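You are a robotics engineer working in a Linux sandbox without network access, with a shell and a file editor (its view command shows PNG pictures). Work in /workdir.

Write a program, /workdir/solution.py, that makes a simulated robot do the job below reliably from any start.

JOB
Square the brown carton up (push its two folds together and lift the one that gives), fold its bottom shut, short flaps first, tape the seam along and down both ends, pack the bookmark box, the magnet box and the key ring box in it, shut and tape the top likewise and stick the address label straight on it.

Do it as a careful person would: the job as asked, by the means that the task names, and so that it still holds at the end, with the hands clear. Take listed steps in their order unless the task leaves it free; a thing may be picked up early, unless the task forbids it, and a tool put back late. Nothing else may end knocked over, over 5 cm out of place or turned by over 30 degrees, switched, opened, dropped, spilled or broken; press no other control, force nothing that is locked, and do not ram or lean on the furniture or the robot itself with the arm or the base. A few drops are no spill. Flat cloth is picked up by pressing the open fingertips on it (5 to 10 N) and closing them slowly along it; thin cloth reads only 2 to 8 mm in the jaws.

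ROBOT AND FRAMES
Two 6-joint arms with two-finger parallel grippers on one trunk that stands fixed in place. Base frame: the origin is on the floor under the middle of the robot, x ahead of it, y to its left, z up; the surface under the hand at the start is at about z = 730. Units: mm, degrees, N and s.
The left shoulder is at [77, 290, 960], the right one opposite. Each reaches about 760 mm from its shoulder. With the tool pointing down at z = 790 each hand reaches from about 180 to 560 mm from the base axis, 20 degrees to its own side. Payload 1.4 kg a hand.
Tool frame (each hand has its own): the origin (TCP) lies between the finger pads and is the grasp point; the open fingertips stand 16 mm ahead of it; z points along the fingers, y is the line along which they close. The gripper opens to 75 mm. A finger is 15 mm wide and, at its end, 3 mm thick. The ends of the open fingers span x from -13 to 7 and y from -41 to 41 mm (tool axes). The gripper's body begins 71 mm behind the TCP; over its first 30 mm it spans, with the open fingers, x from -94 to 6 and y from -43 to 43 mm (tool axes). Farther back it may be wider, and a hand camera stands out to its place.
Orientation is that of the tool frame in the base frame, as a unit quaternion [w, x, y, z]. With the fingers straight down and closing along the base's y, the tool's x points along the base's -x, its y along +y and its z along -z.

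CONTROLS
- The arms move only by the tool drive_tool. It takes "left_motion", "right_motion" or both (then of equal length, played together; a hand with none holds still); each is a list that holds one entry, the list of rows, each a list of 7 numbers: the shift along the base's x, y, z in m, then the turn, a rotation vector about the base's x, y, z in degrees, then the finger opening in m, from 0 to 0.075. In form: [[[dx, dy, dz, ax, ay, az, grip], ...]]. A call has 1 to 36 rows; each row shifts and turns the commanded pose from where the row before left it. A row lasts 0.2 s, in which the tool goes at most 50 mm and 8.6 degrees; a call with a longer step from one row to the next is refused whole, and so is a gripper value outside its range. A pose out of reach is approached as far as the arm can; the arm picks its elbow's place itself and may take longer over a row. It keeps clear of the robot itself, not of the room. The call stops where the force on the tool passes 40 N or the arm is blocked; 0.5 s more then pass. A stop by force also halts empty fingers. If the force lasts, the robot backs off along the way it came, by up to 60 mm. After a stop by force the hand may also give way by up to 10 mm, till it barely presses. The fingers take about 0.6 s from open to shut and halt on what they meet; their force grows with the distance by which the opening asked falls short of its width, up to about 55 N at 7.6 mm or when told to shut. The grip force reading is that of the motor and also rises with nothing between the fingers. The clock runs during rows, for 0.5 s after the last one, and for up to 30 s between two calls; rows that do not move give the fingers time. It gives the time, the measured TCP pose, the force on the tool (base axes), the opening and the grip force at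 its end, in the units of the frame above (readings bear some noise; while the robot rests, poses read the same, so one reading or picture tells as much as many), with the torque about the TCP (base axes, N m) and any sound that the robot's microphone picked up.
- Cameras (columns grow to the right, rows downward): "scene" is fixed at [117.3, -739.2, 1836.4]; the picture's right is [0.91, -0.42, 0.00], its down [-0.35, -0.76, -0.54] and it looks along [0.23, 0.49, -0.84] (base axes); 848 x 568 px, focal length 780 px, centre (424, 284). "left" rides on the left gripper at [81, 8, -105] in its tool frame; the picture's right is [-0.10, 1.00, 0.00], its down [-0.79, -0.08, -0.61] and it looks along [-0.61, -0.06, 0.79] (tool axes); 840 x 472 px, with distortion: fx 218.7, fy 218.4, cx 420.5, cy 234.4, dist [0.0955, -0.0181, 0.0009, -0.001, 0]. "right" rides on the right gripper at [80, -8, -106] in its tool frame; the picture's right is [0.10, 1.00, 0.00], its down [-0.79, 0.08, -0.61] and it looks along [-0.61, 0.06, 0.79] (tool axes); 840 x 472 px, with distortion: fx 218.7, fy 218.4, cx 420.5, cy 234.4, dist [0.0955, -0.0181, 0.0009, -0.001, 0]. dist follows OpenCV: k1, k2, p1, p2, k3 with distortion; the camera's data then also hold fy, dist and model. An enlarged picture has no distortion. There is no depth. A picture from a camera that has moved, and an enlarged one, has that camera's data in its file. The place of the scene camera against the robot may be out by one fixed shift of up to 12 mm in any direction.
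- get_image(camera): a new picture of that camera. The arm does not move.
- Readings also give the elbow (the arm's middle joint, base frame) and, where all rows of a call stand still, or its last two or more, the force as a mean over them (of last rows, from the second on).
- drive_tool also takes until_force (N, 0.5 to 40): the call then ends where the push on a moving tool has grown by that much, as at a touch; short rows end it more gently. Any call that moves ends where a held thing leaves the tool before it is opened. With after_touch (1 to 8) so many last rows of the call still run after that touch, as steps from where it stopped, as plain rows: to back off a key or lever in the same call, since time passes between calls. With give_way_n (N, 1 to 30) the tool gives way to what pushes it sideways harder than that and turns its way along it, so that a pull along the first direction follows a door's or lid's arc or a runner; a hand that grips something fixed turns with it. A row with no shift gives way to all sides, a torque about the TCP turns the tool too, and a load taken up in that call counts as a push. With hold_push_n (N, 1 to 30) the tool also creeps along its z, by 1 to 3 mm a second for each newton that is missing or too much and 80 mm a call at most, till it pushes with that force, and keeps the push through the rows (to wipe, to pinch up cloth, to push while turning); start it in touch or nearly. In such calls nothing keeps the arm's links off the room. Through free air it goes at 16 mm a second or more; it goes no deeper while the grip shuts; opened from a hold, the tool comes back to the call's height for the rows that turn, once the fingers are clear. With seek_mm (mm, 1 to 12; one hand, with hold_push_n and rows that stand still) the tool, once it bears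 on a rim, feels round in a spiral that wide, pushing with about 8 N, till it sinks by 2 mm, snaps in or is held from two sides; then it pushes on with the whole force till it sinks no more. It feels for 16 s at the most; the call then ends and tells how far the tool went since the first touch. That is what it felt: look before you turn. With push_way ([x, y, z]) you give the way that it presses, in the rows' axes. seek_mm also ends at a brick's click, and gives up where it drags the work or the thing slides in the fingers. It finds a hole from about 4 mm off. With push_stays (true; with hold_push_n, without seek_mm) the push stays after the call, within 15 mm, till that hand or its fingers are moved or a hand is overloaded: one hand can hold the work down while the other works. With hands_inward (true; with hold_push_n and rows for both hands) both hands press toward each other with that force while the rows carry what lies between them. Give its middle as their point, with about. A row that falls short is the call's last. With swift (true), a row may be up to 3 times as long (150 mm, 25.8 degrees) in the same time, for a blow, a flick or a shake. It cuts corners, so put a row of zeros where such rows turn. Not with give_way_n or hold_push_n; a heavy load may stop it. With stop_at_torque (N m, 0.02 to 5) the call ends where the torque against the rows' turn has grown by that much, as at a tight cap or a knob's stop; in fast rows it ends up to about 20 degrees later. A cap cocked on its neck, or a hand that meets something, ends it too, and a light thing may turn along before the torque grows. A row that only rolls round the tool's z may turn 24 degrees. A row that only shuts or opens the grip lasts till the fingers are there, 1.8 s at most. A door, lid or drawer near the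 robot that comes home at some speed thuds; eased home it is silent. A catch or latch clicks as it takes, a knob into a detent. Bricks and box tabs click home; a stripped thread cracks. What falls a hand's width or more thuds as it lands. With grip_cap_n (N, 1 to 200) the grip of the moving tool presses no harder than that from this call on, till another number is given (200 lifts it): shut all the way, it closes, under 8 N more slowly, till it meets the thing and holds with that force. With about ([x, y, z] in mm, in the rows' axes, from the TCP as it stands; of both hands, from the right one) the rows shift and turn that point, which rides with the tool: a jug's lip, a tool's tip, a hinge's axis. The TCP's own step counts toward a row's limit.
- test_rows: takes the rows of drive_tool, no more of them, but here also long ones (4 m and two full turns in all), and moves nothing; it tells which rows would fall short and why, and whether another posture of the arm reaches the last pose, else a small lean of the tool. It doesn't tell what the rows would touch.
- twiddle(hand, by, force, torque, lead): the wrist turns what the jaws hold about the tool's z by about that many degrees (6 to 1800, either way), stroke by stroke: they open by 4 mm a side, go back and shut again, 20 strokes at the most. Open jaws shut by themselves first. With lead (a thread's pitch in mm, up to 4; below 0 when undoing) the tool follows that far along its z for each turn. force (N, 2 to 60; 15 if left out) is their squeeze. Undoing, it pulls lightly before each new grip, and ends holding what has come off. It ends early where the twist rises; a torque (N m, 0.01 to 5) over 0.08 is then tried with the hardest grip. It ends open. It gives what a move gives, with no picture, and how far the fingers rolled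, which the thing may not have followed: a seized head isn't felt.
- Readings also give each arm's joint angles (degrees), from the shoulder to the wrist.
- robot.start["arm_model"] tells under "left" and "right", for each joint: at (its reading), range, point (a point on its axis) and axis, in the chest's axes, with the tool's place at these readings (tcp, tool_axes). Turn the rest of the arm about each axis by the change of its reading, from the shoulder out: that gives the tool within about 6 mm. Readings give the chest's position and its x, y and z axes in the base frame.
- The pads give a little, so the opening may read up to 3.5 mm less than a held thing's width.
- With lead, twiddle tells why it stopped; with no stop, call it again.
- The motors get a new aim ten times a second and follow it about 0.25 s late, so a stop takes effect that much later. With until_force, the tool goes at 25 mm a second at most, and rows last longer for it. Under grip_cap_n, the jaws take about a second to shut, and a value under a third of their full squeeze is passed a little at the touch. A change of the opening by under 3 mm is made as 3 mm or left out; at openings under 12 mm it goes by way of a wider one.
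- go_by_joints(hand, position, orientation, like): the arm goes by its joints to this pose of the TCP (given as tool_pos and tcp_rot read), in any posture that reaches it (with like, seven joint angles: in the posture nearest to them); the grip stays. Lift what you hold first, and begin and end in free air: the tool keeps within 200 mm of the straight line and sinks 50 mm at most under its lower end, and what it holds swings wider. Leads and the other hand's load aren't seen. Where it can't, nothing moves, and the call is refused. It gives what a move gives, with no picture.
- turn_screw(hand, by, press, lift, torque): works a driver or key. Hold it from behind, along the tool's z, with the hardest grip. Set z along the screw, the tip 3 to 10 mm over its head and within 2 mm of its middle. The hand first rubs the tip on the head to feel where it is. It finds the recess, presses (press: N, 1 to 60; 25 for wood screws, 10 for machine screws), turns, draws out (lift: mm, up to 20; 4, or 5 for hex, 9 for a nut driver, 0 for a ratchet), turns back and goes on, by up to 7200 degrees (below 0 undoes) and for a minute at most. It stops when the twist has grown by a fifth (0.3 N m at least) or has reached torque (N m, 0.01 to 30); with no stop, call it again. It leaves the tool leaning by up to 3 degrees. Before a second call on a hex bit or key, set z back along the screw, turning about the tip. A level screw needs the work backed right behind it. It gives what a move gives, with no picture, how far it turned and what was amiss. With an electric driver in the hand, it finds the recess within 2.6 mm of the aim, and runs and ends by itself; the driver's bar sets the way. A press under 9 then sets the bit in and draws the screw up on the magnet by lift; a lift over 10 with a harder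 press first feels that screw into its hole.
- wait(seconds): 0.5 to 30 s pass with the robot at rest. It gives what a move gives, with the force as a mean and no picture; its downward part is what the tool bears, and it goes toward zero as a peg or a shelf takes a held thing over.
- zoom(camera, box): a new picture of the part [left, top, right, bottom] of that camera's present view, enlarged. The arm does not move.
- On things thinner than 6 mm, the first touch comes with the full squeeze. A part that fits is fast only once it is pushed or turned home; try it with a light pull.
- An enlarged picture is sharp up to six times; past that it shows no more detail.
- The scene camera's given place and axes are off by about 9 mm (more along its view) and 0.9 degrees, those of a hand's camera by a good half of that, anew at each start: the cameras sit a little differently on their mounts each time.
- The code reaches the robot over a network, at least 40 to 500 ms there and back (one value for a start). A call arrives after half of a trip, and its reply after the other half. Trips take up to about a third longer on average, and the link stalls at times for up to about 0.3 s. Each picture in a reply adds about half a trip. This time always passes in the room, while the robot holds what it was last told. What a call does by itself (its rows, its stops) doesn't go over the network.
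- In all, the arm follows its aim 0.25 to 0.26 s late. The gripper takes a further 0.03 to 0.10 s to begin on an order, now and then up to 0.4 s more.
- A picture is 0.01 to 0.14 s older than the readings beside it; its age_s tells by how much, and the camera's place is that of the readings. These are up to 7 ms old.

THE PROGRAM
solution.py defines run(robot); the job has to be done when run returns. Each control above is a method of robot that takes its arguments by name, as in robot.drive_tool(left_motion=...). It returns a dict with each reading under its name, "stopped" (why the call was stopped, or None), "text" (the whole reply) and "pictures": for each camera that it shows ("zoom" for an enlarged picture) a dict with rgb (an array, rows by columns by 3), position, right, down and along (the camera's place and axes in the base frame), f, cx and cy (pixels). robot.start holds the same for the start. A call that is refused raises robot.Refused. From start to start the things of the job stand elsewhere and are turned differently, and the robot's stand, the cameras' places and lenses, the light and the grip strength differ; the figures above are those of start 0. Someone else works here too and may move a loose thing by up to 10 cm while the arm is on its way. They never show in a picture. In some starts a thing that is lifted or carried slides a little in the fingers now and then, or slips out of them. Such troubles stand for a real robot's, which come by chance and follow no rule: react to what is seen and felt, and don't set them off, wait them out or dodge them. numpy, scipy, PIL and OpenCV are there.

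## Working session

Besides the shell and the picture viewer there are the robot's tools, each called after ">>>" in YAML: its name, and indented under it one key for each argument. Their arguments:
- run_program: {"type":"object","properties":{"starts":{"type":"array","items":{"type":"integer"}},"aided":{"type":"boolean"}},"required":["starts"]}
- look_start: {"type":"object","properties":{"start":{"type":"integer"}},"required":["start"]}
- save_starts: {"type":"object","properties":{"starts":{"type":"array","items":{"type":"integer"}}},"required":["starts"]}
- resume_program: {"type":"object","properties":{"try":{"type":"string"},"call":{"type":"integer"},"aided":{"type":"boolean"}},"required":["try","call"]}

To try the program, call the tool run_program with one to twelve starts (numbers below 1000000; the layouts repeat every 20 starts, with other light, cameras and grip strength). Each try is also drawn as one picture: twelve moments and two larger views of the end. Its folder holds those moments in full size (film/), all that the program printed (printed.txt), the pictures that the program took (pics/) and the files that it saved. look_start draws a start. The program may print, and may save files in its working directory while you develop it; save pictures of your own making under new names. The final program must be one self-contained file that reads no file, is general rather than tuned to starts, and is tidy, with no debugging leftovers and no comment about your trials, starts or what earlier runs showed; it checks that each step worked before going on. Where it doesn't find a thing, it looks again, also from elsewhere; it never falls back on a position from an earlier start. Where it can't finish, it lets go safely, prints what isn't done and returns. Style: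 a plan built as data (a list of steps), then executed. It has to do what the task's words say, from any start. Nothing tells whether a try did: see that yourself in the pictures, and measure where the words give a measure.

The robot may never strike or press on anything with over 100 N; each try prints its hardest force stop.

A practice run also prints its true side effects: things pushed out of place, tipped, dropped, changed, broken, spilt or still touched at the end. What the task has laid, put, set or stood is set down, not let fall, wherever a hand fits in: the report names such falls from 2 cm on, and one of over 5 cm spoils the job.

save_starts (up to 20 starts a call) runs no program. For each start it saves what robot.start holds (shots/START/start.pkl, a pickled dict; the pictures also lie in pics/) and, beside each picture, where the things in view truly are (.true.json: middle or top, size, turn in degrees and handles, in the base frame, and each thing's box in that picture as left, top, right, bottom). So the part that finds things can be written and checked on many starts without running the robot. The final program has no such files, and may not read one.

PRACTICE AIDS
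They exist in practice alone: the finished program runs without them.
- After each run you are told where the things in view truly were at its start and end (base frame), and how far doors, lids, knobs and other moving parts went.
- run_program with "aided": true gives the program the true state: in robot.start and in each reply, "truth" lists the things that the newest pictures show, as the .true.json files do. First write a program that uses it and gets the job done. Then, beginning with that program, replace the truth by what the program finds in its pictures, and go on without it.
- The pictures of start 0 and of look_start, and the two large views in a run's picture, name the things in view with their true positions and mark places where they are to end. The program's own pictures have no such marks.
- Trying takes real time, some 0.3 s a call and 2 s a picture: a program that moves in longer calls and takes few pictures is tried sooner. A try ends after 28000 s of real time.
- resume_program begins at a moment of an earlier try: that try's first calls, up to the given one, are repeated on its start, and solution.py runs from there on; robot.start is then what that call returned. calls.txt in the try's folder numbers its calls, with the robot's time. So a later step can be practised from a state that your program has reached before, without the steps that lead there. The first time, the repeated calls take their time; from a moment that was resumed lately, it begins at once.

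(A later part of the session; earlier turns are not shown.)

>>> resume_program:
  try: "057_start7"
  call: 243
  aided: true

```text
start 7: the program crashed; ended at 426 s after 63 calls; force stops 1, the hardest at 41 N; side effects: order carton right is still touched; order carton left is still touched; picture: runs/060_start7/film.png
truly, at the start (base frame, mm): brown carton middle [443.0, -89.0, 732.0], turned -87.0 degrees; bookmark box middle [459.0, 279.0, 742.0], turned 51.0 degrees; brown carton inside top [399.0, -92.0, 813.0], turned -87.0 degrees; magnet box middle [523.0, 127.0, 746.0], turned 24.0 degrees; key ring box middle [373.0, 126.0, 744.0], turned -145.0 degrees; address label middle [695.0, 114.0, 805.0], turned -94.0 degrees; brown carton left bottom flap middle [354.0, -64.0, 738.0], turned to 0.0 degrees (shut 90.0, open 0.0); brown carton front bottom flap middle [352.0, -94.0, 732.0], turned to 0.0 degrees (shut 90.0, open 0.0); brown carton left wall middle [441.0, -59.0, 738.0], turned to 2.0 degrees (shut 90.0, open 0.0); brown carton back bottom flap middle [361.0, -254.0, 741.0], turned to 0.0 degrees (shut 90.0, open 0.0); brown carton right bottom flap middle [367.0, -284.0, 735.0], turned to -0.0 degrees (shut 90.0, open 0.0); brown carton back wall middle [452.0, -249.0, 741.0], turned to 178.0 degrees (shut 90.0, open 0.0); brown carton left top flap middle [529.0, -54.0, 738.0], turned to 0.0 degrees (shut 90.0, open 0.0); brown carton front top flap middle [534.0, -84.0, 732.0], turned to 0.0 degrees (shut 90.0, open 0.0); brown carton right wall middle [454.0, -279.0, 735.0], turned to 2.0 degrees (shut 90.0, open 0.0); chipboard gift tag middle [170.0, 690.0, 761.0], turned 6.0 degrees
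truly, at the end (base frame, mm): brown carton middle [406.0, -58.0, 861.0], turned -90.0 degrees; bookmark box middle [459.0, 279.0, 742.0], turned 51.0 degrees; brown carton inside top [488.0, -58.0, 906.0], turned -90.0 degrees; magnet box middle [523.0, 127.0, 746.0], turned 24.0 degrees; key ring box middle [373.0, 126.0, 744.0], turned -145.0 degrees; address label middle [695.0, 114.0, 805.0], turned -94.0 degrees; brown carton left wall middle [488.0, 53.0, 861.0], turned to 89.0 degrees (shut 90.0, open 0.0); brown carton right wall middle [487.0, -171.0, 861.0], turned to 89.0 degrees (shut 90.0, open 0.0); brown carton left bottom flap middle [487.0, 12.0, 908.0], turned to 89.7 degrees (shut 90.0, open 0.0); brown carton right bottom flap middle [488.0, -130.0, 908.0], turned to 89.7 degrees (shut 90.0, open 0.0); brown carton right top flap middle [487.0, -171.0, 774.0], turned to 0.4 degrees (shut 90.0, open 0.0); brown carton left top flap middle [488.0, 52.0, 774.0], turned to 1.4 degrees (shut 90.0, open 0.0); brown carton front bottom flap middle [446.0, -58.0, 912.0], turned to 90.0 degrees (shut 90.0, open 0.0); brown carton back bottom flap middle [529.0, -61.0, 912.0], turned to 90.0 degrees (shut 90.0, open 0.0); brown carton front top flap middle [405.0, -58.0, 770.0], turned to -1.2 degrees (shut 90.0, open 0.0); brown carton back wall middle [569.0, -61.0, 861.0], turned to 91.0 degrees (shut 90.0, open 0.0)
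truly, parts that move: brown carton left bottom flap turns from 90 (shut) to 0 (open) degrees: 0 at the start, 0 to 89.9 on the way, 89.7 at the end; brown carton front bottom flap turns from 90 (shut) to 0 (open) degrees: 0 at the start, 0 to 90.1 on the way, 90 at the end; brown carton left wall turns from 90 (shut) to 0 (open) degrees: 2 at the start, 2 to 89.1 on the way, 89 at the end; brown carton back bottom flap turns from 90 (shut) to 0 (open) degrees: 0 at the start, 0 to 90.2 on the way, 90 at the end; brown carton right bottom flap turns from 90 (shut) to 0 (open) degrees: -0 at the start, -0 to 89.9 on the way, 89.7 at the end; brown carton back wall turns from 90 (shut) to 0 (open) degrees: 178 at the start, 91 to 178 on the way, 91 at the end; brown carton left top flap turns from 90 (shut) to 0 (open) degrees: 0 at the start, 0 to 1.5 on the way, 1.4 at the end; brown carton front top flap turns from 90 (shut) to 0 (open) degrees: 0 at the start, -1.8 to 6.4 on the way, -1.2 at the end
Traceback (most recent call last):
  File "solution.py", line 471, in run
    else: b.go(at(-14),v=5)
          ~~~~^^^^^^^^^^^^^
  File "solution.py", line 105, in go
    if s.r['stopped'] and 'until_force' not in kw and not lax: s.show('STOP '+s.r['stopped']); s.look(); raise RuntimeError(s.r['stopped'])
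                                                                                                         ^^^^^^^^^^^^^^^^^^^^^^^^^^^^^^^^^^
RuntimeError: stopped in row 9 (left hand): the force on the tool passed its limit at 41 N (the readings are from after the stop); the commanded pose is now the measured one
```

```bash
cd /workdir; dev/L 125
```

```text
#1 start t=356 L[418.7  89.3 858.8] F[-1.3  0.5  0.4] g44 R[ 403.  -203.2  864.9] F[-0.2 -0.8  1. ] g44 in[419, -56, 906] y-8
shut
     (28,) [419.1 -53.2 874. ] [ 0.6  8.8 -1.6] [-0.6 -8.8 -2.6]
     (28, -30) [390.9 -55.3 871. ] [ 2.3 10.7 -1.1] [  0.9 -11.4  -2.5]
     (28, 0) [419.1 -54.1 875.8] [-1.   9.3  0.3] [-1.2 -9.9  0.6]
     (28, -30) [390.  -55.3 870.1] [ 0.6 10.3 -0.1] [  0.5 -11.   -1.6]
     (28, 0) [420.2 -53.2 873. ] [-1.3  9.4  0.7] [ -0.1 -10.1  -1.2]
     (28, -30) [392.  -55.6 863.7] [ 0.7 10.4 -2.2] [  1.4 -11.5  -1.8]
     (28, 0) [420.7 -53.5 866.4] [-0.6 11.4  1.3] [ -0.2 -10.9   0.5]
inward
     (28,) [431.8 -52.6 861. ] [ 0.9 12.9 -1. ] [  0.7 -12.6  -1.6]
     (28, -30) [431.8 -52.6 861. ] [ 1.5 12.5 -1.4] [  0.  -13.4  -1.8]
     (28, 0) [432.8 -51.6 861. ] [-0.5 12.8  0.7] [ -1.1 -11.7   0.1]
     (28, -30) [431.4 -51.6 861. ] [ 1.3 12.6 -1.2] [  0.  -13.1  -0.6]
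     (28, 0) [431.4 -51.6 861. ] [-0.2 12.2  1.2] [ -0.9 -12.4   0.7]
     (28, -30) [431.4 -51.6 861. ] [ 1.7 13.8 -1. ] [  0.3 -13.2  -0.6]
     (28, 0) [431.4 -51.6 861. ] [-0.4 12.3  1.2] [ -1.9 -11.8   0.7]
open
     (28,) [453.6 -53.6 890.7] [-0.4 24.2 -2.3] [ -0.2 -24.8  -2.2]
     (28, -30) [429.2 -52.6 865.7] [ 1.4 24.5 -1.4] [  1.1 -25.   -2.7]
     (28, 0) [461.6 -52.6 869.7] [-2.2 22.1  0.5] [ -1.1 -21.9  -0.2]
     (28, -30) [429.2 -53.6 864.7] [ 1.7 19.2 -1.8] [  0.1 -22.1  -1.6]
     (28, 0) [459.3 -52.6 867.6] [-1.4 21.4 -1. ] [ -0.4 -21.1  -0.1]
     (28, -30) [431.2 -52.6 863.8] [ 1.8 25.5  1.1] [ -0.1 -25.1  -1.1]
     (28, 0) [461.6 -52.7 867.8] [-1.9 22.5 -0.3] [ -0.5 -22.7   0.5]
open
  >> None 62 stopped in row 9 (left hand): the force on the tool passed its limit at 41 N (the readings are from after the st
#62 STOP stopped in row 9 (left hand): the force on the tool passed its limit at 41 N (the readings are from after the stop);
```

```bash
cd /workdir/dev; python3 - <<'E'
from an import recs
from kin import *
for r,c in recs('060'):
    print('%.0f'%r['time_s'],*[f"{np.array(r[h+'_tool_pos'])} g{r[h+'_finger_gap']:.0f} f{r[h+'_finger_force']:.0f} T{np.array(r[h+'_torque'])*10}" for h in('left','right')])
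E
python3 mont.py 060 film 4 0.42
```

```text
358 [419.6  89.5 860.5] g0 f46 T[-0.2  0.3 -0.2] [ 404.5 -200.7  864.1] g0 f46 T[ 0.1  0.1 -0.1]
360 [419.6  70.1 866.7] g0 f46 T[ 0.2 -0.4  0.6] [ 402.2 -181.5  864. ] g0 f45 T[-0.4 -0.2 -0.6]
362 [418.8  71.1 889.9] g0 f46 T[ 0.8 -0.1  0.7] [ 402.6 -181.6  890.8] g0 f46 T[-0.1 -0.4 -1.4]
365 [387.7  70.  887.5] g0 f46 T[ 0.3  0.2 -0.1] [ 374.1 -182.6  888. ] g0 f45 T[-0.6  0.1 -0.9]
367 [418.8  70.8 892. ] g0 f46 T[ 0.  -0.3  0.9] [ 402.6 -181.6  891.9] g0 f45 T[-0.5  0.2 -1.2]
369 [386.5  69.9 887.9] g0 f46 T[0.1 0.7 0. ] [ 373.8 -182.9  888.7] g0 f46 T[-0.5  0.2 -1.6]
371 [419.2  71.  891.4] g0 f46 T[ 0.1 -0.1  0.8] [ 402.8 -181.5  891.7] g0 f46 T[-0.6 -0.1 -1.3]
373 [386.9  69.8 888.4] g0 f46 T[ 0.1 -0.1 -0.1] [ 374.4 -182.6  889.5] g0 f46 T[-0.6  0.9 -0.9]
375 [419.4  70.9 892.1] g0 f46 T[ 0.2 -0.4  0.8] [ 403.6 -181.   892.6] g0 f45 T[-0.6 -0.1 -0.8]
377 [424.3  69.6 879.9] g0 f46 T[-0.5  0.2  0.2] [ 403.6 -181.7  867.2] g0 f45 T[-0.3 -0.1 -0.9]
378 [405.   73.4 862.2] g0 f46 T[-0.2 -0.5  0.1] [ 391.8 -186.7  869.1] g0 f46 T[-0.1 -0.4 -0.6]
380 [408.9  77.1 854. ] g44 f0 T[-0.1 -0.5  0.7] [ 393.8 -184.7  869.4] g44 f0 T[ 0.1 -0.1 -0.1]
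381 [417.6  72.6 847.4] g44 f0 T[-2.3 -0.2  1.2] [ 407.  -178.7  865.3] g44 f0 T[ 0.5  0.1 -1.2]
383 [417.6  72.6 847.4] g44 f0 T[-2.7  0.4  1.4] [ 407.  -178.7  865.3] g44 f0 T[ 0.6  0.2 -1. ]
385 [417.3  72.7 874.3] g44 f0 T[-2.3 -0.3  1. ] [ 406.7 -178.9  893.9] g44 f0 T[ 0.3 -0.1 -1.4]
387 [388.4  73.7 870. ] g44 f0 T[-2.   0.2  1.5] [ 377.  -178.   892.2] g44 f0 T[ 0.5  0.2 -1.3]
389 [420.5  73.8 875.8] g44 f0 T[-2.3 -0.3  2.4] [ 407.3 -177.5  894.9] g44 f0 T[ 0.6 -0.1 -1.4]
391 [388.7  73.9 869.8] g44 f0 T[-2.1  0.4  1.8] [ 378.3 -177.4  891.6] g44 f0 T[ 0.4  0.3 -1.3]
394 [420.4  73.4 875.2] g44 f0 T[-2.2  0.2  2.5] [ 407.4 -177.7  894.5] g44 f0 T[ 0.1 -0.1 -1.5]
396 [389.   73.9 869.5] g44 f0 T[-2.3  0.5  1.9] [ 378.2 -177.4  891.7] g44 f0 T[ 0.7  0.5 -1.5]
398 [420.3  73.1 874.9] g44 f0 T[-1.8 -0.3  2.2] [ 408.2 -177.8  894.6] g44 f0 T[ 0.3  0.  -1.7]
400 [419.   73.2 847.7] g44 f0 T[-2.1 -0.2  2.4] [ 408.1 -177.5  867.5] g44 f0 T[ 0.6 -0.1 -1.6]
400 [413.9  73.9 865. ] g44 f0 T[-0.2  0.3  0.6] [ 395.6 -185.6  869.2] g44 f0 T[ 0.3  0.  -0.7]
402 [420.8  75.8 871.1] g44 f0 T[ 0.3 -0.4  0.3] [ 402.1 -183.8  873.6] g44 f0 T[ 0.2  0.1 -0.2]
404 [431.9  67.3 866. ] g44 f1 T[-2.   0.1  1.3] [ 416.4 -176.3  868.9] g44 f0 T[ 2.5  0.  -3.1]
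406 [433.5  68.1 892.2] g44 f0 T[-2.6 -0.2  1.4] [ 418.2 -176.4  897. ] g44 f0 T[ 2.7  0.2 -3.3]
408 [404.2  68.7 891.1] g44 f0 T[-2.   0.4  1.3] [ 387.8 -176.3  893.6] g44 f0 T[ 2.8 -0.1 -3.8]
410 [435.   68.6 894.1] g44 f0 T[0.  0.1 1.9] [ 417.6 -176.2  897.6] g44 f0 T[ 1.3 -0.3 -3.4]
412 [404.5  68.1 891.9] g44 f0 T[-1.5  0.1  2.6] [ 387.4 -177.2  894.6] g44 f0 T[ 2.5  0.4 -4.5]
414 [433.9  68.3 894. ] g44 f0 T[-0.8  0.1  1.9] [ 417.6 -176.6  898.6] g44 f0 T[ 1.3 -0.3 -3.7]
417 [405.2  69.1 891.4] g44 f0 T[-1.3  1.   1.2] [ 387.6 -175.9  894.4] g44 f0 T[ 2.1  0.1 -3.4]
419 [434.9  69.  894.3] g44 f0 T[0.1 0.2 1.6] [ 417.2 -175.7  897.5] g44 f0 T[ 1.7 -0.3 -3.4]
421 [440.9  68.1 884.1] g43 f0 T[ 2.4  2.1 -0.8] [ 416.7 -176.1  871.1] g44 f0 T[ 0.6  0.3 -3.1]
422 [424.5  72.7 881.9] g44 f2 T[-3.1 -0.1  2.2] [ 399.9 -180.9  875.6] g44 f0 T[ 2.4 -0.1 -2.1]
423 [443.1  71.2 880.9] g44 f2 T[-3.9 -0.9  1.6] [ 417.7 -181.6  872.5] g44 f0 T[ 2.8 -0.3 -2. ]
425 [462.7  68.3 883.4] g44 f0 T[ 0.4 -0.4  0. ] [ 442.7 -186.3  865.1] g44 f0 T[ 0.   0.4 -1. ]
/workdir/runs/060_start7 12 (1424, 714)
```

View /workdir/w/a.png

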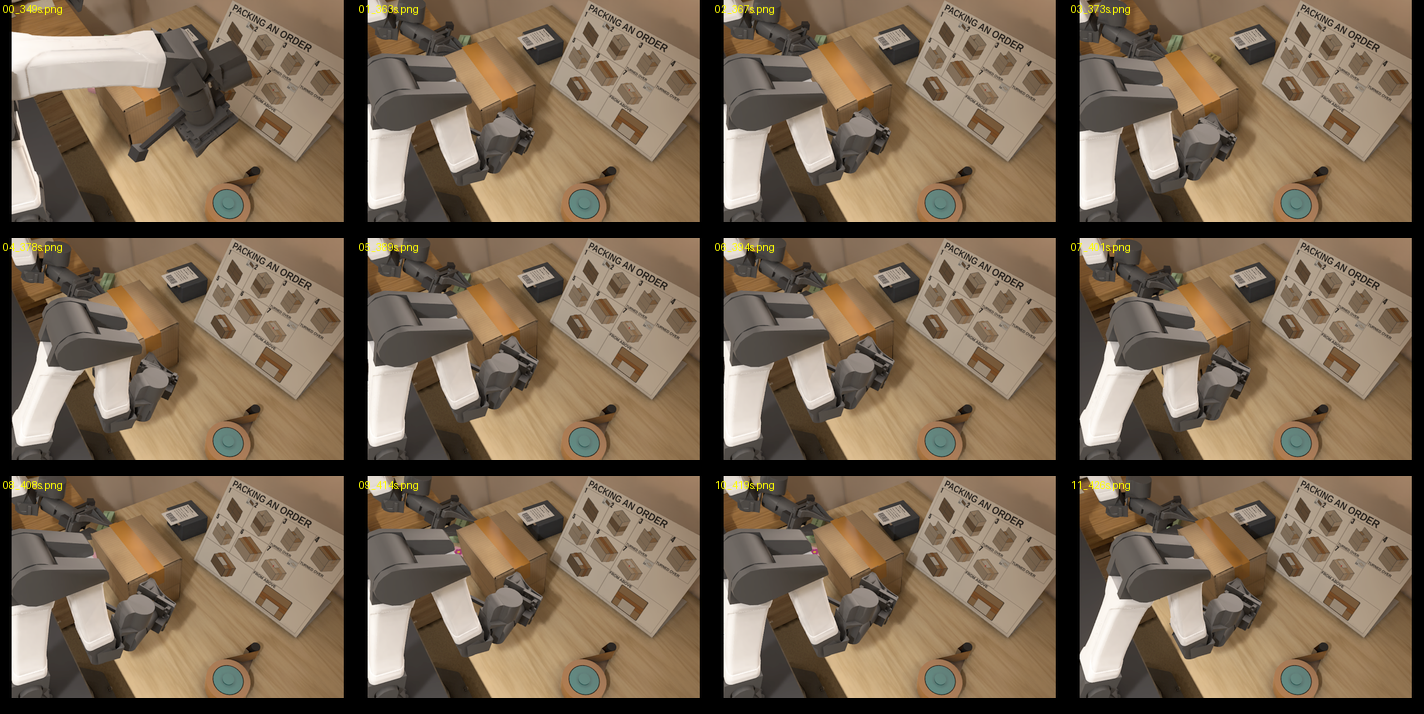

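```bash
cd /workdir/dev; cat > t28.py <<'E'
def run(robot):
    b=Bot(robot); b.look(); b.show('start')
    G=dict(left=(60,35,1,V(0,0,0)),right=(70,55,-1,V(0,0,0)))
    b.look(); c,Q=upright(b); g=44
    def at(off,up=0,x=0,t=0): return {h:(*grip(h,c+[x,0,up],Q@Ry(t),*G[h],off)[:2],g) for h in H}
    b.go(at(15)); b.go(at(-3),v=5); f=-3; kw=dict(hands_inward=True,hold_push_n=14,lax=True); b.go(dict(at(f),n=8),**kw,tag='in')
    for a in((45,),(45,-30),(45,0),(60,0,15),(65,0,30),(60,0,45),(45,0,60),(20,0,75),(-10,0,90)):
        b.go(at(f,*a),v=8,w=4,**kw); b.look(); cc,R,_=carton(b); print('    ',a,cc,rotvec(R@Ry(90)),b.force('left'),b.force('right'),b.pose('left')[0])
        if cc[2]<866 and a[0]>30: break
E
./mk c1.py c3.py c4.py c5.py c6.py c7.py c8.py c9.py t28.py
```

```text
(no output)
```

>>> resume_program:
  try: "057_start7"
  call: 243
  aided: true

```text
start 7: the program ran to its end; ended at 363 s after 7 calls; force stops 0; side effects: order carton right is still touched; order carton left is still touched; picture: runs/061_start7/film.png
truly, at the start (base frame, mm): brown carton middle [443.0, -89.0, 732.0], turned -87.0 degrees; bookmark box middle [459.0, 279.0, 742.0], turned 51.0 degrees; brown carton inside top [399.0, -92.0, 813.0], turned -87.0 degrees; magnet box middle [523.0, 127.0, 746.0], turned 24.0 degrees; key ring box middle [373.0, 126.0, 744.0], turned -145.0 degrees; address label middle [695.0, 114.0, 805.0], turned -94.0 degrees; brown carton left bottom flap middle [354.0, -64.0, 738.0], turned to 0.0 degrees (shut 90.0, open 0.0); brown carton front bottom flap middle [352.0, -94.0, 732.0], turned to 0.0 degrees (shut 90.0, open 0.0); brown carton left wall middle [441.0, -59.0, 738.0], turned to 2.0 degrees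 (shut 90.0, open 0.0); brown carton back bottom flap middle [361.0, -254.0, 741.0], turned to 0.0 degrees (shut 90.0, open 0.0); brown carton right bottom flap middle [367.0, -284.0, 735.0], turned to -0.0 degrees (shut 90.0, open 0.0); brown carton back wall middle [452.0, -249.0, 741.0], turned to 178.0 degrees (shut 90.0, open 0.0); brown carton left top flap middle [529.0, -54.0, 738.0], turned to 0.0 degrees (shut 90.0, open 0.0); brown carton front top flap middle [534.0, -84.0, 732.0], turned to 0.0 degrees (shut 90.0, open 0.0); brown carton right wall middle [454.0, -279.0, 735.0], turned to 2.0 degrees (shut 90.0, open 0.0); chipboard gift tag middle [170.0, 690.0, 761.0], turned 6.0 degrees
truly, at the end (base frame, mm): brown carton middle [349.0, -57.0, 861.0], turned -86.0 degrees; bookmark box middle [459.0, 279.0, 742.0], turned 51.0 degrees; brown carton inside top [431.0, -52.0, 906.0], turned -86.0 degrees; magnet box middle [523.0, 127.0, 746.0], turned 24.0 degrees; key ring box middle [373.0, 126.0, 744.0], turned -145.0 degrees; address label middle [695.0, 114.0, 805.0], turned -94.0 degrees; brown carton right wall middle [438.0, -165.0, 861.0], turned to 89.0 degrees (shut 90.0, open 0.0); brown carton left wall middle [424.0, 58.0, 861.0], turned to 89.1 degrees (shut 90.0, open 0.0); brown carton right bottom flap middle [436.0, -124.0, 908.0], turned to 89.9 degrees (shut 90.0, open 0.0); brown carton left bottom flap middle [426.0, 18.0, 908.0], turned to 89.9 degrees (shut 90.0, open 0.0); brown carton right top flap middle [438.0, -165.0, 774.0], turned to 0.4 degrees (shut 90.0, open 0.0); brown carton left top flap middle [424.0, 57.0, 774.0], turned to 1.5 degrees (shut 90.0, open 0.0); brown carton front bottom flap middle [390.0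, -55.0, 912.0], turned to 90.1 degrees (shut 90.0, open 0.0); brown carton back bottom flap middle [472.0, -52.0, 912.0], turned to 90.2 degrees (shut 90.0, open 0.0); brown carton back wall middle [513.0, -49.0, 861.0], turned to 91.0 degrees (shut 90.0, open 0.0); brown carton front top flap middle [349.0, -57.0, 770.0], turned to -0.5 degrees (shut 90.0, open 0.0)
truly, parts that move: brown carton left bottom flap turns from 90 (shut) to 0 (open) degrees: 0 at the start, 0 to 89.9 on the way, 89.9 at the end; brown carton front bottom flap turns from 90 (shut) to 0 (open) degrees: 0 at the start, 0 to 90.1 on the way, 90.1 at the end; brown carton left wall turns from 90 (shut) to 0 (open) degrees: 2 at the start, 2 to 89.1 on the way, 89.1 at the end; brown carton back bottom flap turns from 90 (shut) to 0 (open) degrees: 0 at the start, 0 to 90.2 on the way, 90.2 at the end; brown carton right bottom flap turns from 90 (shut) to 0 (open) degrees: -0 at the start, -0 to 89.9 on the way, 89.9 at the end; brown carton back wall turns from 90 (shut) to 0 (open) degrees: 178 at the start, 91 to 178 on the way, 91 at the end; brown carton left top flap turns from 90 (shut) to 0 (open) degrees: 0 at the start, 0 to 1.5 on the way, 1.5 at the end; brown carton front top flap turns from 90 (shut) to 0 (open) degrees: 0 at the start, -0.5 to 0.3 on the way, -0.5 at the end
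```

```bash
cd /workdir; dev/L 165
```

```text
#1 start t=356 L[418.7  89.3 858.8] F[-1.3  0.5  0.4] g44 R[ 403.  -203.2  864.9] F[-0.2 -0.8  1. ] g44 in[419, -56, 906] y-88 w89 b:90,90,90,90 t:2,0,0,?
#5 in t=361 L[429.4  69.3 862.7] F[-2.2 12.5  3.7] g44 R[ 418.  -179.7  860.1] F[ -0.3 -11.5   0.3] g44 in[432, -54, 906] y-89 w89 b:90,90,90,90 t:2,0,-0,?
     (45,) [426.8 -53.7 861. ] [ 0.  -0.   1.4] [-0.6 12.3 -0.9] [  0.4 -12.1   0.5] [428.7  69.8 894.2]
```

```bash
cd /workdir/dev; cat > t28.py <<'E'
def run(robot):
    b=Bot(robot); b.look(); b.show('start')
    G=dict(left=(60,35,1,V(0,0,15)),right=(70,55,-1,V(0,0,15)))
    for g,f in((44,-14),(0,-14),(0,-7),(24,-24)):
        b.look(); c,Q=upright(b); E=c+Q@[83,0,-131]; print(g,f)
        def at(off,t=0,up=0): return {h:(*grip(h,E+Q@Ry(t)@[-83,0,131]+[0,0,up],Q@Ry(t),*G[h],off)[:2],g) for h in H}
        b.go(at(15)); b.go(at(f),v=5)
        for t in(10,20,30,45,60,75,90):
            b.go(*[at(f,t-k,4) for k in(5,0)],v=5,w=2.5); b.look(); cc,R,_=carton(b); e=rotvec(R@Ry(90)); print('    ',t,cc,e,b.force('left'),b.force('right'),b.pose('left')[0])
            if abs(e[1]-t)>15: break
        else: b.go(at(15,90),lax=True); return
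        b.go(at(15,t),lax=True); b.go(at(25))
E
./mk c1.py c3.py c4.py c5.py c6.py c7.py c8.py c9.py t28.py
```

```text
(no output)
```

>>> resume_program:
  try: "057_start7"
  call: 243
  aided: true

```text
start 7: the program ran to its end; ended at 401 s after 37 calls; force stops 0; side effects: none; picture: runs/062_start7/film.png
truly, at the start (base frame, mm): brown carton middle [443.0, -89.0, 732.0], turned -87.0 degrees; bookmark box middle [459.0, 279.0, 742.0], turned 51.0 degrees; brown carton inside top [399.0, -92.0, 813.0], turned -87.0 degrees; magnet box middle [523.0, 127.0, 746.0], turned 24.0 degrees; key ring box middle [373.0, 126.0, 744.0], turned -145.0 degrees; address label middle [695.0, 114.0, 805.0], turned -94.0 degrees; brown carton left bottom flap middle [354.0, -64.0, 738.0], turned to 0.0 degrees (shut 90.0, open 0.0); brown carton front bottom flap middle [352.0, -94.0, 732.0], turned to 0.0 degrees (shut 90.0, open 0.0); brown carton left wall middle [441.0, -59.0, 738.0], turned to 2.0 degrees (shut 90.0, open 0.0); brown carton back bottom flap middle [361.0, -254.0, 741.0], turned to 0.0 degrees (shut 90.0, open 0.0); brown carton right bottom flap middle [367.0, -284.0, 735.0], turned to -0.0 degrees (shut 90.0, open 0.0); brown carton back wall middle [452.0, -249.0, 741.0], turned to 178.0 degrees (shut 90.0, open 0.0); brown carton left top flap middle [529.0, -54.0, 738.0], turned to 0.0 degrees (shut 90.0, open 0.0); brown carton front top flap middle [534.0, -84.0, 732.0], turned to 0.0 degrees (shut 90.0, open 0.0); brown carton right wall middle [454.0, -279.0, 735.0], turned to 2.0 degrees (shut 90.0, open 0.0); chipboard gift tag middle [170.0, 690.0, 761.0], turned 6.0 degrees
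truly, at the end (base frame, mm): brown carton middle [379.0, -43.0, 861.0], turned -92.0 degrees; bookmark box middle [459.0, 279.0, 742.0], turned 51.0 degrees; brown carton inside top [461.0, -45.0, 906.0], turned -92.0 degrees; magnet box middle [523.0, 127.0, 746.0], turned 24.0 degrees; key ring box middle [373.0, 126.0, 744.0], turned -145.0 degrees; address label middle [695.0, 114.0, 805.0], turned -94.0 degrees; brown carton right wall middle [457.0, -158.0, 861.0], turned to 89.0 degrees (shut 90.0, open 0.0); brown carton left wall middle [465.0, 65.0, 861.0], turned to 89.0 degrees (shut 90.0, open 0.0); brown carton right bottom flap middle [459.0, -118.0, 908.0], turned to 89.9 degrees (shut 90.0, open 0.0); brown carton left bottom flap middle [463.0, 25.0, 908.0], turned to 89.9 degrees (shut 90.0, open 0.0); brown carton right top flap middle [457.0, -158.0, 774.0], turned to 0.4 degrees (shut 90.0, open 0.0); brown carton left top flap middle [465.0, 64.0, 774.0], turned to 1.4 degrees (shut 90.0, open 0.0); brown carton front bottom flap middle [420.0, -44.0, 912.0], turned to 90.1 degrees (shut 90.0, open 0.0); brown carton back bottom flap middle [502.0, -49.0, 912.0], turned to 90.1 degrees (shut 90.0, open 0.0); brown carton back wall middle [543.0, -50.0, 861.0], turned to 91.0 degrees (shut 90.0, open 0.0); brown carton front top flap middle [379.0, -43.0, 770.0], turned to -0.1 degrees (shut 90.0, open 0.0)
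truly, parts that move: brown carton left bottom flap turns from 90 (shut) to 0 (open) degrees: 0 at the start, 0 to 89.9 on the way, 89.9 at the end; brown carton front bottom flap turns from 90 (shut) to 0 (open) degrees: 0 at the start, 0 to 90.1 on the way, 90.1 at the end; brown carton left wall turns from 90 (shut) to 0 (open) degrees: 2 at the start, 2 to 89.1 on the way, 89 at the end; brown carton back bottom flap turns from 90 (shut) to 0 (open) degrees: 0 at the start, 0 to 90.2 on the way, 90.1 at the end; brown carton right bottom flap turns from 90 (shut) to 0 (open) degrees: -0 at the start, -0 to 89.9 on the way, 89.9 at the end; brown carton back wall turns from 90 (shut) to 0 (open) degrees: 178 at the start, 91 to 178 on the way, 91 at the end; brown carton left top flap turns from 90 (shut) to 0 (open) degrees: 0 at the start, 0 to 1.5 on the way, 1.4 at the end; brown carton front top flap turns from 90 (shut) to 0 (open) degrees: 0 at the start, -0.2 to 0.4 on the way, -0.1 at the end
```

```bash
cd /workdir; dev/L 165
```

```text
#1 start t=356 L[418.7  89.3 858.8] F[-1.3  0.5  0.4] g44 R[ 403.  -203.2  864.9] F[-0.2 -0.8  1. ] g44 in[419, -56, 906] y-88 w89 b:90,90,90,90 t:2,0,0,?
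44 -14
     10 [423.2 -53.7 861. ] [-0.  -0.  -1.4] [-0.1  9.2 -0.8] [-0.4 -9.9 -1.5] [446.1  70.6 894.8]
     20 [431.  -55.7 861. ] [ 0. -0.  0.] [-0.4 10.6  0. ] [ -0.8 -11.2   0.3] [471.5  69.4 900.4]
0 -14
     10 [437.6 -51.7 861. ] [-0.  -0.  -0.7] [ 0.6 10.8 -0.7] [  0.8 -10.3  -1.4] [459.8  73.4 892.7]
     20 [437.2 -51.7 861. ] [-0.  -0.  -1.4] [-1.4 10.9 -0.5] [ -0.7 -10.4   0.8] [488.6  72.6 901.6]
0 -7
     10 [442.  -48.5 861. ] [-0.  -0.  -3.6] [-0.6  4.8 -0.3] [-0.5 -4.2 -1.2] [470.5  76.7 890.9]
     20 [443.4 -48.6 861. ] [-0.  -0.  -2.9] [-0.9  5.2 -0.2] [-0.9 -5.   0.1] [498.9  76.4 901.2]
24 -24
     10 [455.6 -45.4 862. ] [-0.  -0.  -4.3] [ 0.9 16.8 -1.3] [ -0.5 -16.6  -1.6] [478.   75.8 893.5]
     20 [455.6 -45.4 861. ] [-0.  -0.  -4.3] [-0.3 16.8  0.6] [ -1.3 -16.2   1.5] [506.3  74.2 901.2]
```

```bash
cd /workdir/dev; sed -i 's/G=dict(left=(60,35,1,V(0,0,15)),right=(70,55,-1,V(0,0,15)))/pass/; s/for g,f in((44,-14),(0,-14),(0,-7),(24,-24)):/for g,f,pt in((16,-14,V(0,0,-28)),(16,-14,V(-55,0,10)),(16,-14,V(55,0,10))):\n        G=dict(left=(60,35,1,pt),right=(70,55,-1,pt))/' t28.py; ./mk c1.py c3.py c4.py c5.py c6.py c7.py c8.py c9.py t28.py; cat t28.py | head -8
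```

```text
def run(robot):
    b=Bot(robot); b.look(); b.show('start')
    pass
    for g,f,pt in((16,-14,V(0,0,-28)),(16,-14,V(-55,0,10)),(16,-14,V(55,0,10))):
        G=dict(left=(60,35,1,pt),right=(70,55,-1,pt))
        b.look(); c,Q=upright(b); E=c+Q@[83,0,-131]; print(g,f)
        def at(off,t=0,up=0): return {h:(*grip(h,E+Q@Ry(t)@[-83,0,131]+[0,0,up],Q@Ry(t),*G[h],off)[:2],g) for h in H}
        b.go(at(15)); b.go(at(f),v=5)
```

>>> resume_program:
  try: "057_start7"
  call: 243
  aided: true

```text
start 7: the program crashed; ended at 356 s after 2 calls; force stops 0; side effects: none; picture: runs/063_start7/film.png
truly, at the start (base frame, mm): brown carton middle [443.0, -89.0, 732.0], turned -87.0 degrees; bookmark box middle [459.0, 279.0, 742.0], turned 51.0 degrees; brown carton inside top [399.0, -92.0, 813.0], turned -87.0 degrees; magnet box middle [523.0, 127.0, 746.0], turned 24.0 degrees; key ring box middle [373.0, 126.0, 744.0], turned -145.0 degrees; address label middle [695.0, 114.0, 805.0], turned -94.0 degrees; brown carton left bottom flap middle [354.0, -64.0, 738.0], turned to 0.0 degrees (shut 90.0, open 0.0); brown carton front bottom flap middle [352.0, -94.0, 732.0], turned to 0.0 degrees (shut 90.0, open 0.0); brown carton left wall middle [441.0, -59.0, 738.0], turned to 2.0 degrees (shut 90.0, open 0.0); brown carton back bottom flap middle [361.0, -254.0, 741.0], turned to 0.0 degrees (shut 90.0, open 0.0); brown carton right bottom flap middle [367.0, -284.0, 735.0], turned to -0.0 degrees (shut 90.0, open 0.0); brown carton back wall middle [452.0, -249.0, 741.0], turned to 178.0 degrees (shut 90.0, open 0.0); brown carton left top flap middle [529.0, -54.0, 738.0], turned to 0.0 degrees (shut 90.0, open 0.0);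 brown carton front top flap middle [534.0, -84.0, 732.0], turned to 0.0 degrees (shut 90.0, open 0.0); brown carton right wall middle [454.0, -279.0, 735.0], turned to 2.0 degrees (shut 90.0, open 0.0); chipboard gift tag middle [170.0, 690.0, 761.0], turned 6.0 degrees
truly, at the end (base frame, mm): brown carton middle [337.0, -58.0, 861.0], turned -88.0 degrees; bookmark box middle [459.0, 279.0, 742.0], turned 51.0 degrees; brown carton inside top [419.0, -56.0, 906.0], turned -88.0 degrees; magnet box middle [523.0, 127.0, 746.0], turned 24.0 degrees; key ring box middle [373.0, 126.0, 744.0], turned -145.0 degrees; address label middle [695.0, 114.0, 805.0], turned -94.0 degrees; brown carton right wall middle [422.0, -169.0, 861.0], turned to 89.0 degrees (shut 90.0, open 0.0); brown carton left wall middle [416.0, 54.0, 861.0], turned to 89.0 degrees (shut 90.0, open 0.0); brown carton right top flap middle [422.0, -169.0, 774.0], turned to 0.4 degrees (shut 90.0, open 0.0); brown carton right bottom flap middle [421.0, -129.0, 908.0], turned to 89.9 degrees (shut 90.0, open 0.0); brown carton left bottom flap middle [416.0, 14.0, 908.0], turned to 89.9 degrees (shut 90.0, open 0.0); brown carton left top flap middle [416.0, 53.0, 774.0], turned to 1.5 degrees (shut 90.0, open 0.0); brown carton front bottom flap middle [377.0, -57.0, 912.0], turned to 90.1 degrees (shut 90.0, open 0.0); brown carton back bottom flap middle [460.0, -58.0, 912.0], turned to 90.2 degrees (shut 90.0, open 0.0); brown carton back wall middle [500.0, -56.0, 861.0], turned to 91.0 degrees (shut 90.0, open 0.0); brown carton front top flap middle [337.0, -58.0, 770.0], turned to 0.3 degrees (shut 90.0, open 0.0)
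truly, parts that move: brown carton left bottom flap turns from 90 (shut) to 0 (open) degrees: 0 at the start, 0 to 89.9 on the way, 89.9 at the end; brown carton front bottom flap turns from 90 (shut) to 0 (open) degrees: 0 at the start, 0 to 90.1 on the way, 90.1 at the end; brown carton left wall turns from 90 (shut) to 0 (open) degrees: 2 at the start, 2 to 89 on the way, 89 at the end; brown carton back bottom flap turns from 90 (shut) to 0 (open) degrees: 0 at the start, 0 to 90.2 on the way, 90.2 at the end; brown carton right bottom flap turns from 90 (shut) to 0 (open) degrees: -0 at the start, -0 to 89.9 on the way, 89.9 at the end; brown carton back wall turns from 90 (shut) to 0 (open) degrees: 178 at the start, 91 to 178 on the way, 91 at the end; brown carton left top flap turns from 90 (shut) to 0 (open) degrees: 0 at the start, 0 to 1.5 on the way, 1.5 at the end; brown carton front top flap turns from 90 (shut) to 0 (open) degrees: 0 at the start, 0 to 0.3 on the way, 0.3 at the end
Traceback (most recent call last):
  File "solution.py", line 470, in run
    b.go(at(15)); b.go(at(f),v=5)
    ~~~~^^^^^^^^
  File "solution.py", line 91, in go
    if bad: raise RuntimeError(f'unreachable {tag} {h} {len(bad)} {bad[-1]} {seq[h][bad[-1][0]][0]}')
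            ^^^^^^^^^^^^^^^^^^^^^^^^^^^^^^^^^^^^^^^^^^^^^^^^^^^^^^^^^^^^^^^^^^^^^^^^^^^^^^^^^^^^^^^^^
RuntimeError: unreachable None right 1 (1, (array([ -7.4,  43.3, 157.2, -88.6,  48.7,  87. ]), np.float64(-0.5583401711572549))) [ 404.3 -200.9  836.1]
```

```bash
cd /workdir; dev/L 165
```

```text
#1 start t=356 L[418.7  89.3 858.8] F[-1.3  0.5  0.4] g44 R[ 403.  -203.2  864.9] F[-0.2 -0.8  1. ] g44 in[419, -56, 906] y-88 w89 b:90,90,90,90 t:2,0,0,?
16 -14
```

```bash
cd /workdir/dev; sed -i 's/right=(70,55,-1,pt))/right=(60,55,-1,pt))/; s/((16,-14,V(0,0,-28)),(16,-14,V(-55,0,10)),(16,-14,V(55,0,10)))/((16,-14,V(0,0,-26)),(16,-14,V(55,0,10)))/' t28.py; sed -i 's/if ik(h,p,R)\[1\]<0\]/if ik(h,p,R)[1]<-3]/' lib.py; ./mk c1.py c3.py c4.py c5.py c6.py c7.py c8.py c9.py t28.py; ./dry 055 -1
```

```text
dry ok
```

>>> resume_program:
  try: "057_start7"
  call: 243
  aided: true

```text
start 7: the program ran to its end; ended at 378 s after 19 calls; force stops 0; side effects: none; picture: runs/064_start7/film.png
truly, at the start (base frame, mm): brown carton middle [443.0, -89.0, 732.0], turned -87.0 degrees; bookmark box middle [459.0, 279.0, 742.0], turned 51.0 degrees; brown carton inside top [399.0, -92.0, 813.0], turned -87.0 degrees; magnet box middle [523.0, 127.0, 746.0], turned 24.0 degrees; key ring box middle [373.0, 126.0, 744.0], turned -145.0 degrees; address label middle [695.0, 114.0, 805.0], turned -94.0 degrees; brown carton left bottom flap middle [354.0, -64.0, 738.0], turned to 0.0 degrees (shut 90.0, open 0.0); brown carton front bottom flap middle [352.0, -94.0, 732.0], turned to 0.0 degrees (shut 90.0, open 0.0); brown carton left wall middle [441.0, -59.0, 738.0], turned to 2.0 degrees (shut 90.0, open 0.0); brown carton back bottom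 flap middle [361.0, -254.0, 741.0], turned to 0.0 degrees (shut 90.0, open 0.0); brown carton right bottom flap middle [367.0, -284.0, 735.0], turned to -0.0 degrees (shut 90.0, open 0.0); brown carton back wall middle [452.0, -249.0, 741.0], turned to 178.0 degrees (shut 90.0, open 0.0); brown carton left top flap middle [529.0, -54.0, 738.0], turned to 0.0 degrees (shut 90.0, open 0.0); brown carton front top flap middle [534.0, -84.0, 732.0], turned to 0.0 degrees (shut 90.0, open 0.0); brown carton right wall middle [454.0, -279.0, 735.0], turned to 2.0 degrees (shut 90.0, open 0.0); chipboard gift tag middle [170.0, 690.0, 761.0], turned 6.0 degrees
truly, at the end (base frame, mm): brown carton middle [351.0, -41.0, 861.0], turned -95.0 degrees; bookmark box middle [459.0, 279.0, 742.0], turned 51.0 degrees; brown carton inside top [432.0, -48.0, 906.0], turned -95.0 degrees; magnet box middle [523.0, 127.0, 746.0], turned 24.0 degrees; key ring box middle [373.0, 126.0, 744.0], turned -145.0 degrees; address label middle [695.0, 114.0, 805.0], turned -94.0 degrees; brown carton left wall middle [442.0, 62.0, 861.0], turned to 89.0 degrees (shut 90.0, open 0.0); brown carton right wall middle [423.0, -161.0, 861.0], turned to 89.0 degrees (shut 90.0, open 0.0); brown carton left bottom flap middle [438.0, 21.0, 908.0], turned to 89.9 degrees (shut 90.0, open 0.0); brown carton right bottom flap middle [427.0, -120.0, 908.0], turned to 89.9 degrees (shut 90.0, open 0.0); brown carton right top flap middle [423.0, -161.0, 774.0], turned to 0.4 degrees (shut 90.0, open 0.0); brown carton left top flap middle [442.0, 61.0, 774.0], turned to 1.4 degrees (shut 90.0, open 0.0); brown carton back wall middle [514.0, -58.0, 861.0], turned to 91.0 degrees (shut 90.0, open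 0.0); brown carton back bottom flap middle [473.0, -54.0, 912.0], turned to 90.2 degrees (shut 90.0, open 0.0); brown carton back top flap middle [513.0, -58.0, 770.0], turned to 1.0 degrees (shut 90.0, open 0.0); brown carton front bottom flap middle [392.0, -45.0, 912.0], turned to 90.1 degrees (shut 90.0, open 0.0)
truly, parts that move: brown carton left bottom flap turns from 90 (shut) to 0 (open) degrees: 0 at the start, 0 to 89.9 on the way, 89.9 at the end; brown carton front bottom flap turns from 90 (shut) to 0 (open) degrees: 0 at the start, 0 to 90.1 on the way, 90.1 at the end; brown carton left wall turns from 90 (shut) to 0 (open) degrees: 2 at the start, 2 to 89.1 on the way, 89 at the end; brown carton back bottom flap turns from 90 (shut) to 0 (open) degrees: 0 at the start, 0 to 90.2 on the way, 90.2 at the end; brown carton right bottom flap turns from 90 (shut) to 0 (open) degrees: -0 at the start, -0 to 89.9 on the way, 89.9 at the end; brown carton back wall turns from 90 (shut) to 0 (open) degrees: 178 at the start, 91 to 178 on the way, 91 at the end; brown carton left top flap turns from 90 (shut) to 0 (open) degrees: 0 at the start, 0 to 1.5 on the way, 1.4 at the end; brown carton front top flap turns from 90 (shut) to 0 (open) degrees: 0 at the start, 0 to 0.3 on the way, 0 at the end
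```

```bash
cd /workdir; dev/L 165
```

```text
#1 start t=356 L[418.7  89.3 858.8] F[-1.3  0.5  0.4] g44 R[ 403.  -203.2  864.9] F[-0.2 -0.8  1. ] g44 in[419, -56, 906] y-88 w89 b:90,90,90,90 t:2,0,0,?
16 -14
     10 [420.8 -53.6 861. ] [-0.  -0.  -2.1] [ 0.2  9.2 -1.4] [-0.7 -9.7 -1.5] [439.3  70.7 852.9]
     20 [420.8 -53.6 861. ] [-0.  -0.  -2.1] [ 0.9  9.9 -0.8] [ -0.5 -11.2  -0.5] [461.1  70.7 862.3]
16 -14
     10 [429.4 -50.6 861. ] [-0.  -0.  -2.9] [ 0.2 10.8  0.3] [ -0.7 -10.    0.4] [508.8  71.3 878.5]
     20 [430.  -48.8 862.8] [ 0.6 -0.5 -7.2] [-1.2  7.7 -0.5] [-1.5 -7.   0.4] [530.9  64.2 881.6]
```

```bash
cd /workdir/dev; cat > g12.py <<'E'
from hdr import *
def side_tool(head,e,k):
    """pointing along heading, e below the level, jaws closing in the upright plane; k=+1: camera on the left of the heading"""
    z=Rz(head)@V(cs(e)[0],0,-cs(e)[1]); return frame(z,k*(Rz(head)@V(0,1,0)))
for spot,yaw in(((400,-50),90),((400,-50),75),((360,-50),75),((400,-50),60)):
    Q=Rz(yaw); E=V(*spot,730)+Q@[-83,0,0]; print(spot,yaw)
    for k in(1,-1):
      for dh in(0,-15,-30):
        o=[]
        for th in(30,45,60,75,83,90):
            P=E+Q@Ry(-th)@[0,0,184]; r=[]
            for e in(10,15,20,25,30,35,40,45):
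                R=side_tool(yaw+dh,e,k); tip=P+25*R[:,2]-[0,0,8]; tip[2]=max(tip[2],735)
                q,m=ik('right',tip-R@TIP,R)
                if q is None or m<5: continue
                Pp=hull('right',tip-R@TIP,R,0,q); Pp=Pp[np.linalg.norm(Pp[:,:3]-tip,axis=1)>40]
                if min(gap_to(Pp,B) for B in(PLATE,TABLE))>6: r.append(e)
            o.append(min(r) if r else None)
        if any(o): print('   k',k,'dh',dh,o)
E
python3 g12.py
```

```text
(400, -50) 90
   k 1 dh 0 [15, 20, 20, 25, 25, 25]
   k 1 dh -15 [10, 10, 10, 10, 25, 25]
   k 1 dh -30 [10, 10, 10, 10, 25, 25]
(400, -50) 75
   k 1 dh 0 [10, 10, 10, 10, 25, 25]
   k 1 dh -15 [10, 10, 10, 10, 25, 25]
   k 1 dh -30 [15, 10, 10, 10, 25, 25]
(360, -50) 75
   k 1 dh 0 [10, 10, 10, 10, 25, 25]
   k 1 dh -15 [10, 10, 10, 10, 25, 25]
   k 1 dh -30 [20, 15, 15, 10, 25, 25]
   k -1 dh 0 [None, None, 10, 10, None, None]
(400, -50) 60
   k 1 dh 0 [10, 10, 10, 10, 25, 25]
   k 1 dh -15 [25, 25, 40, 30, 35, 30]
   k 1 dh -30 [40, 45, None, None, None, None]
   k -1 dh -15 [45, None, None, None, None, None]
   k -1 dh -30 [45, None, None, None, None, None]
```

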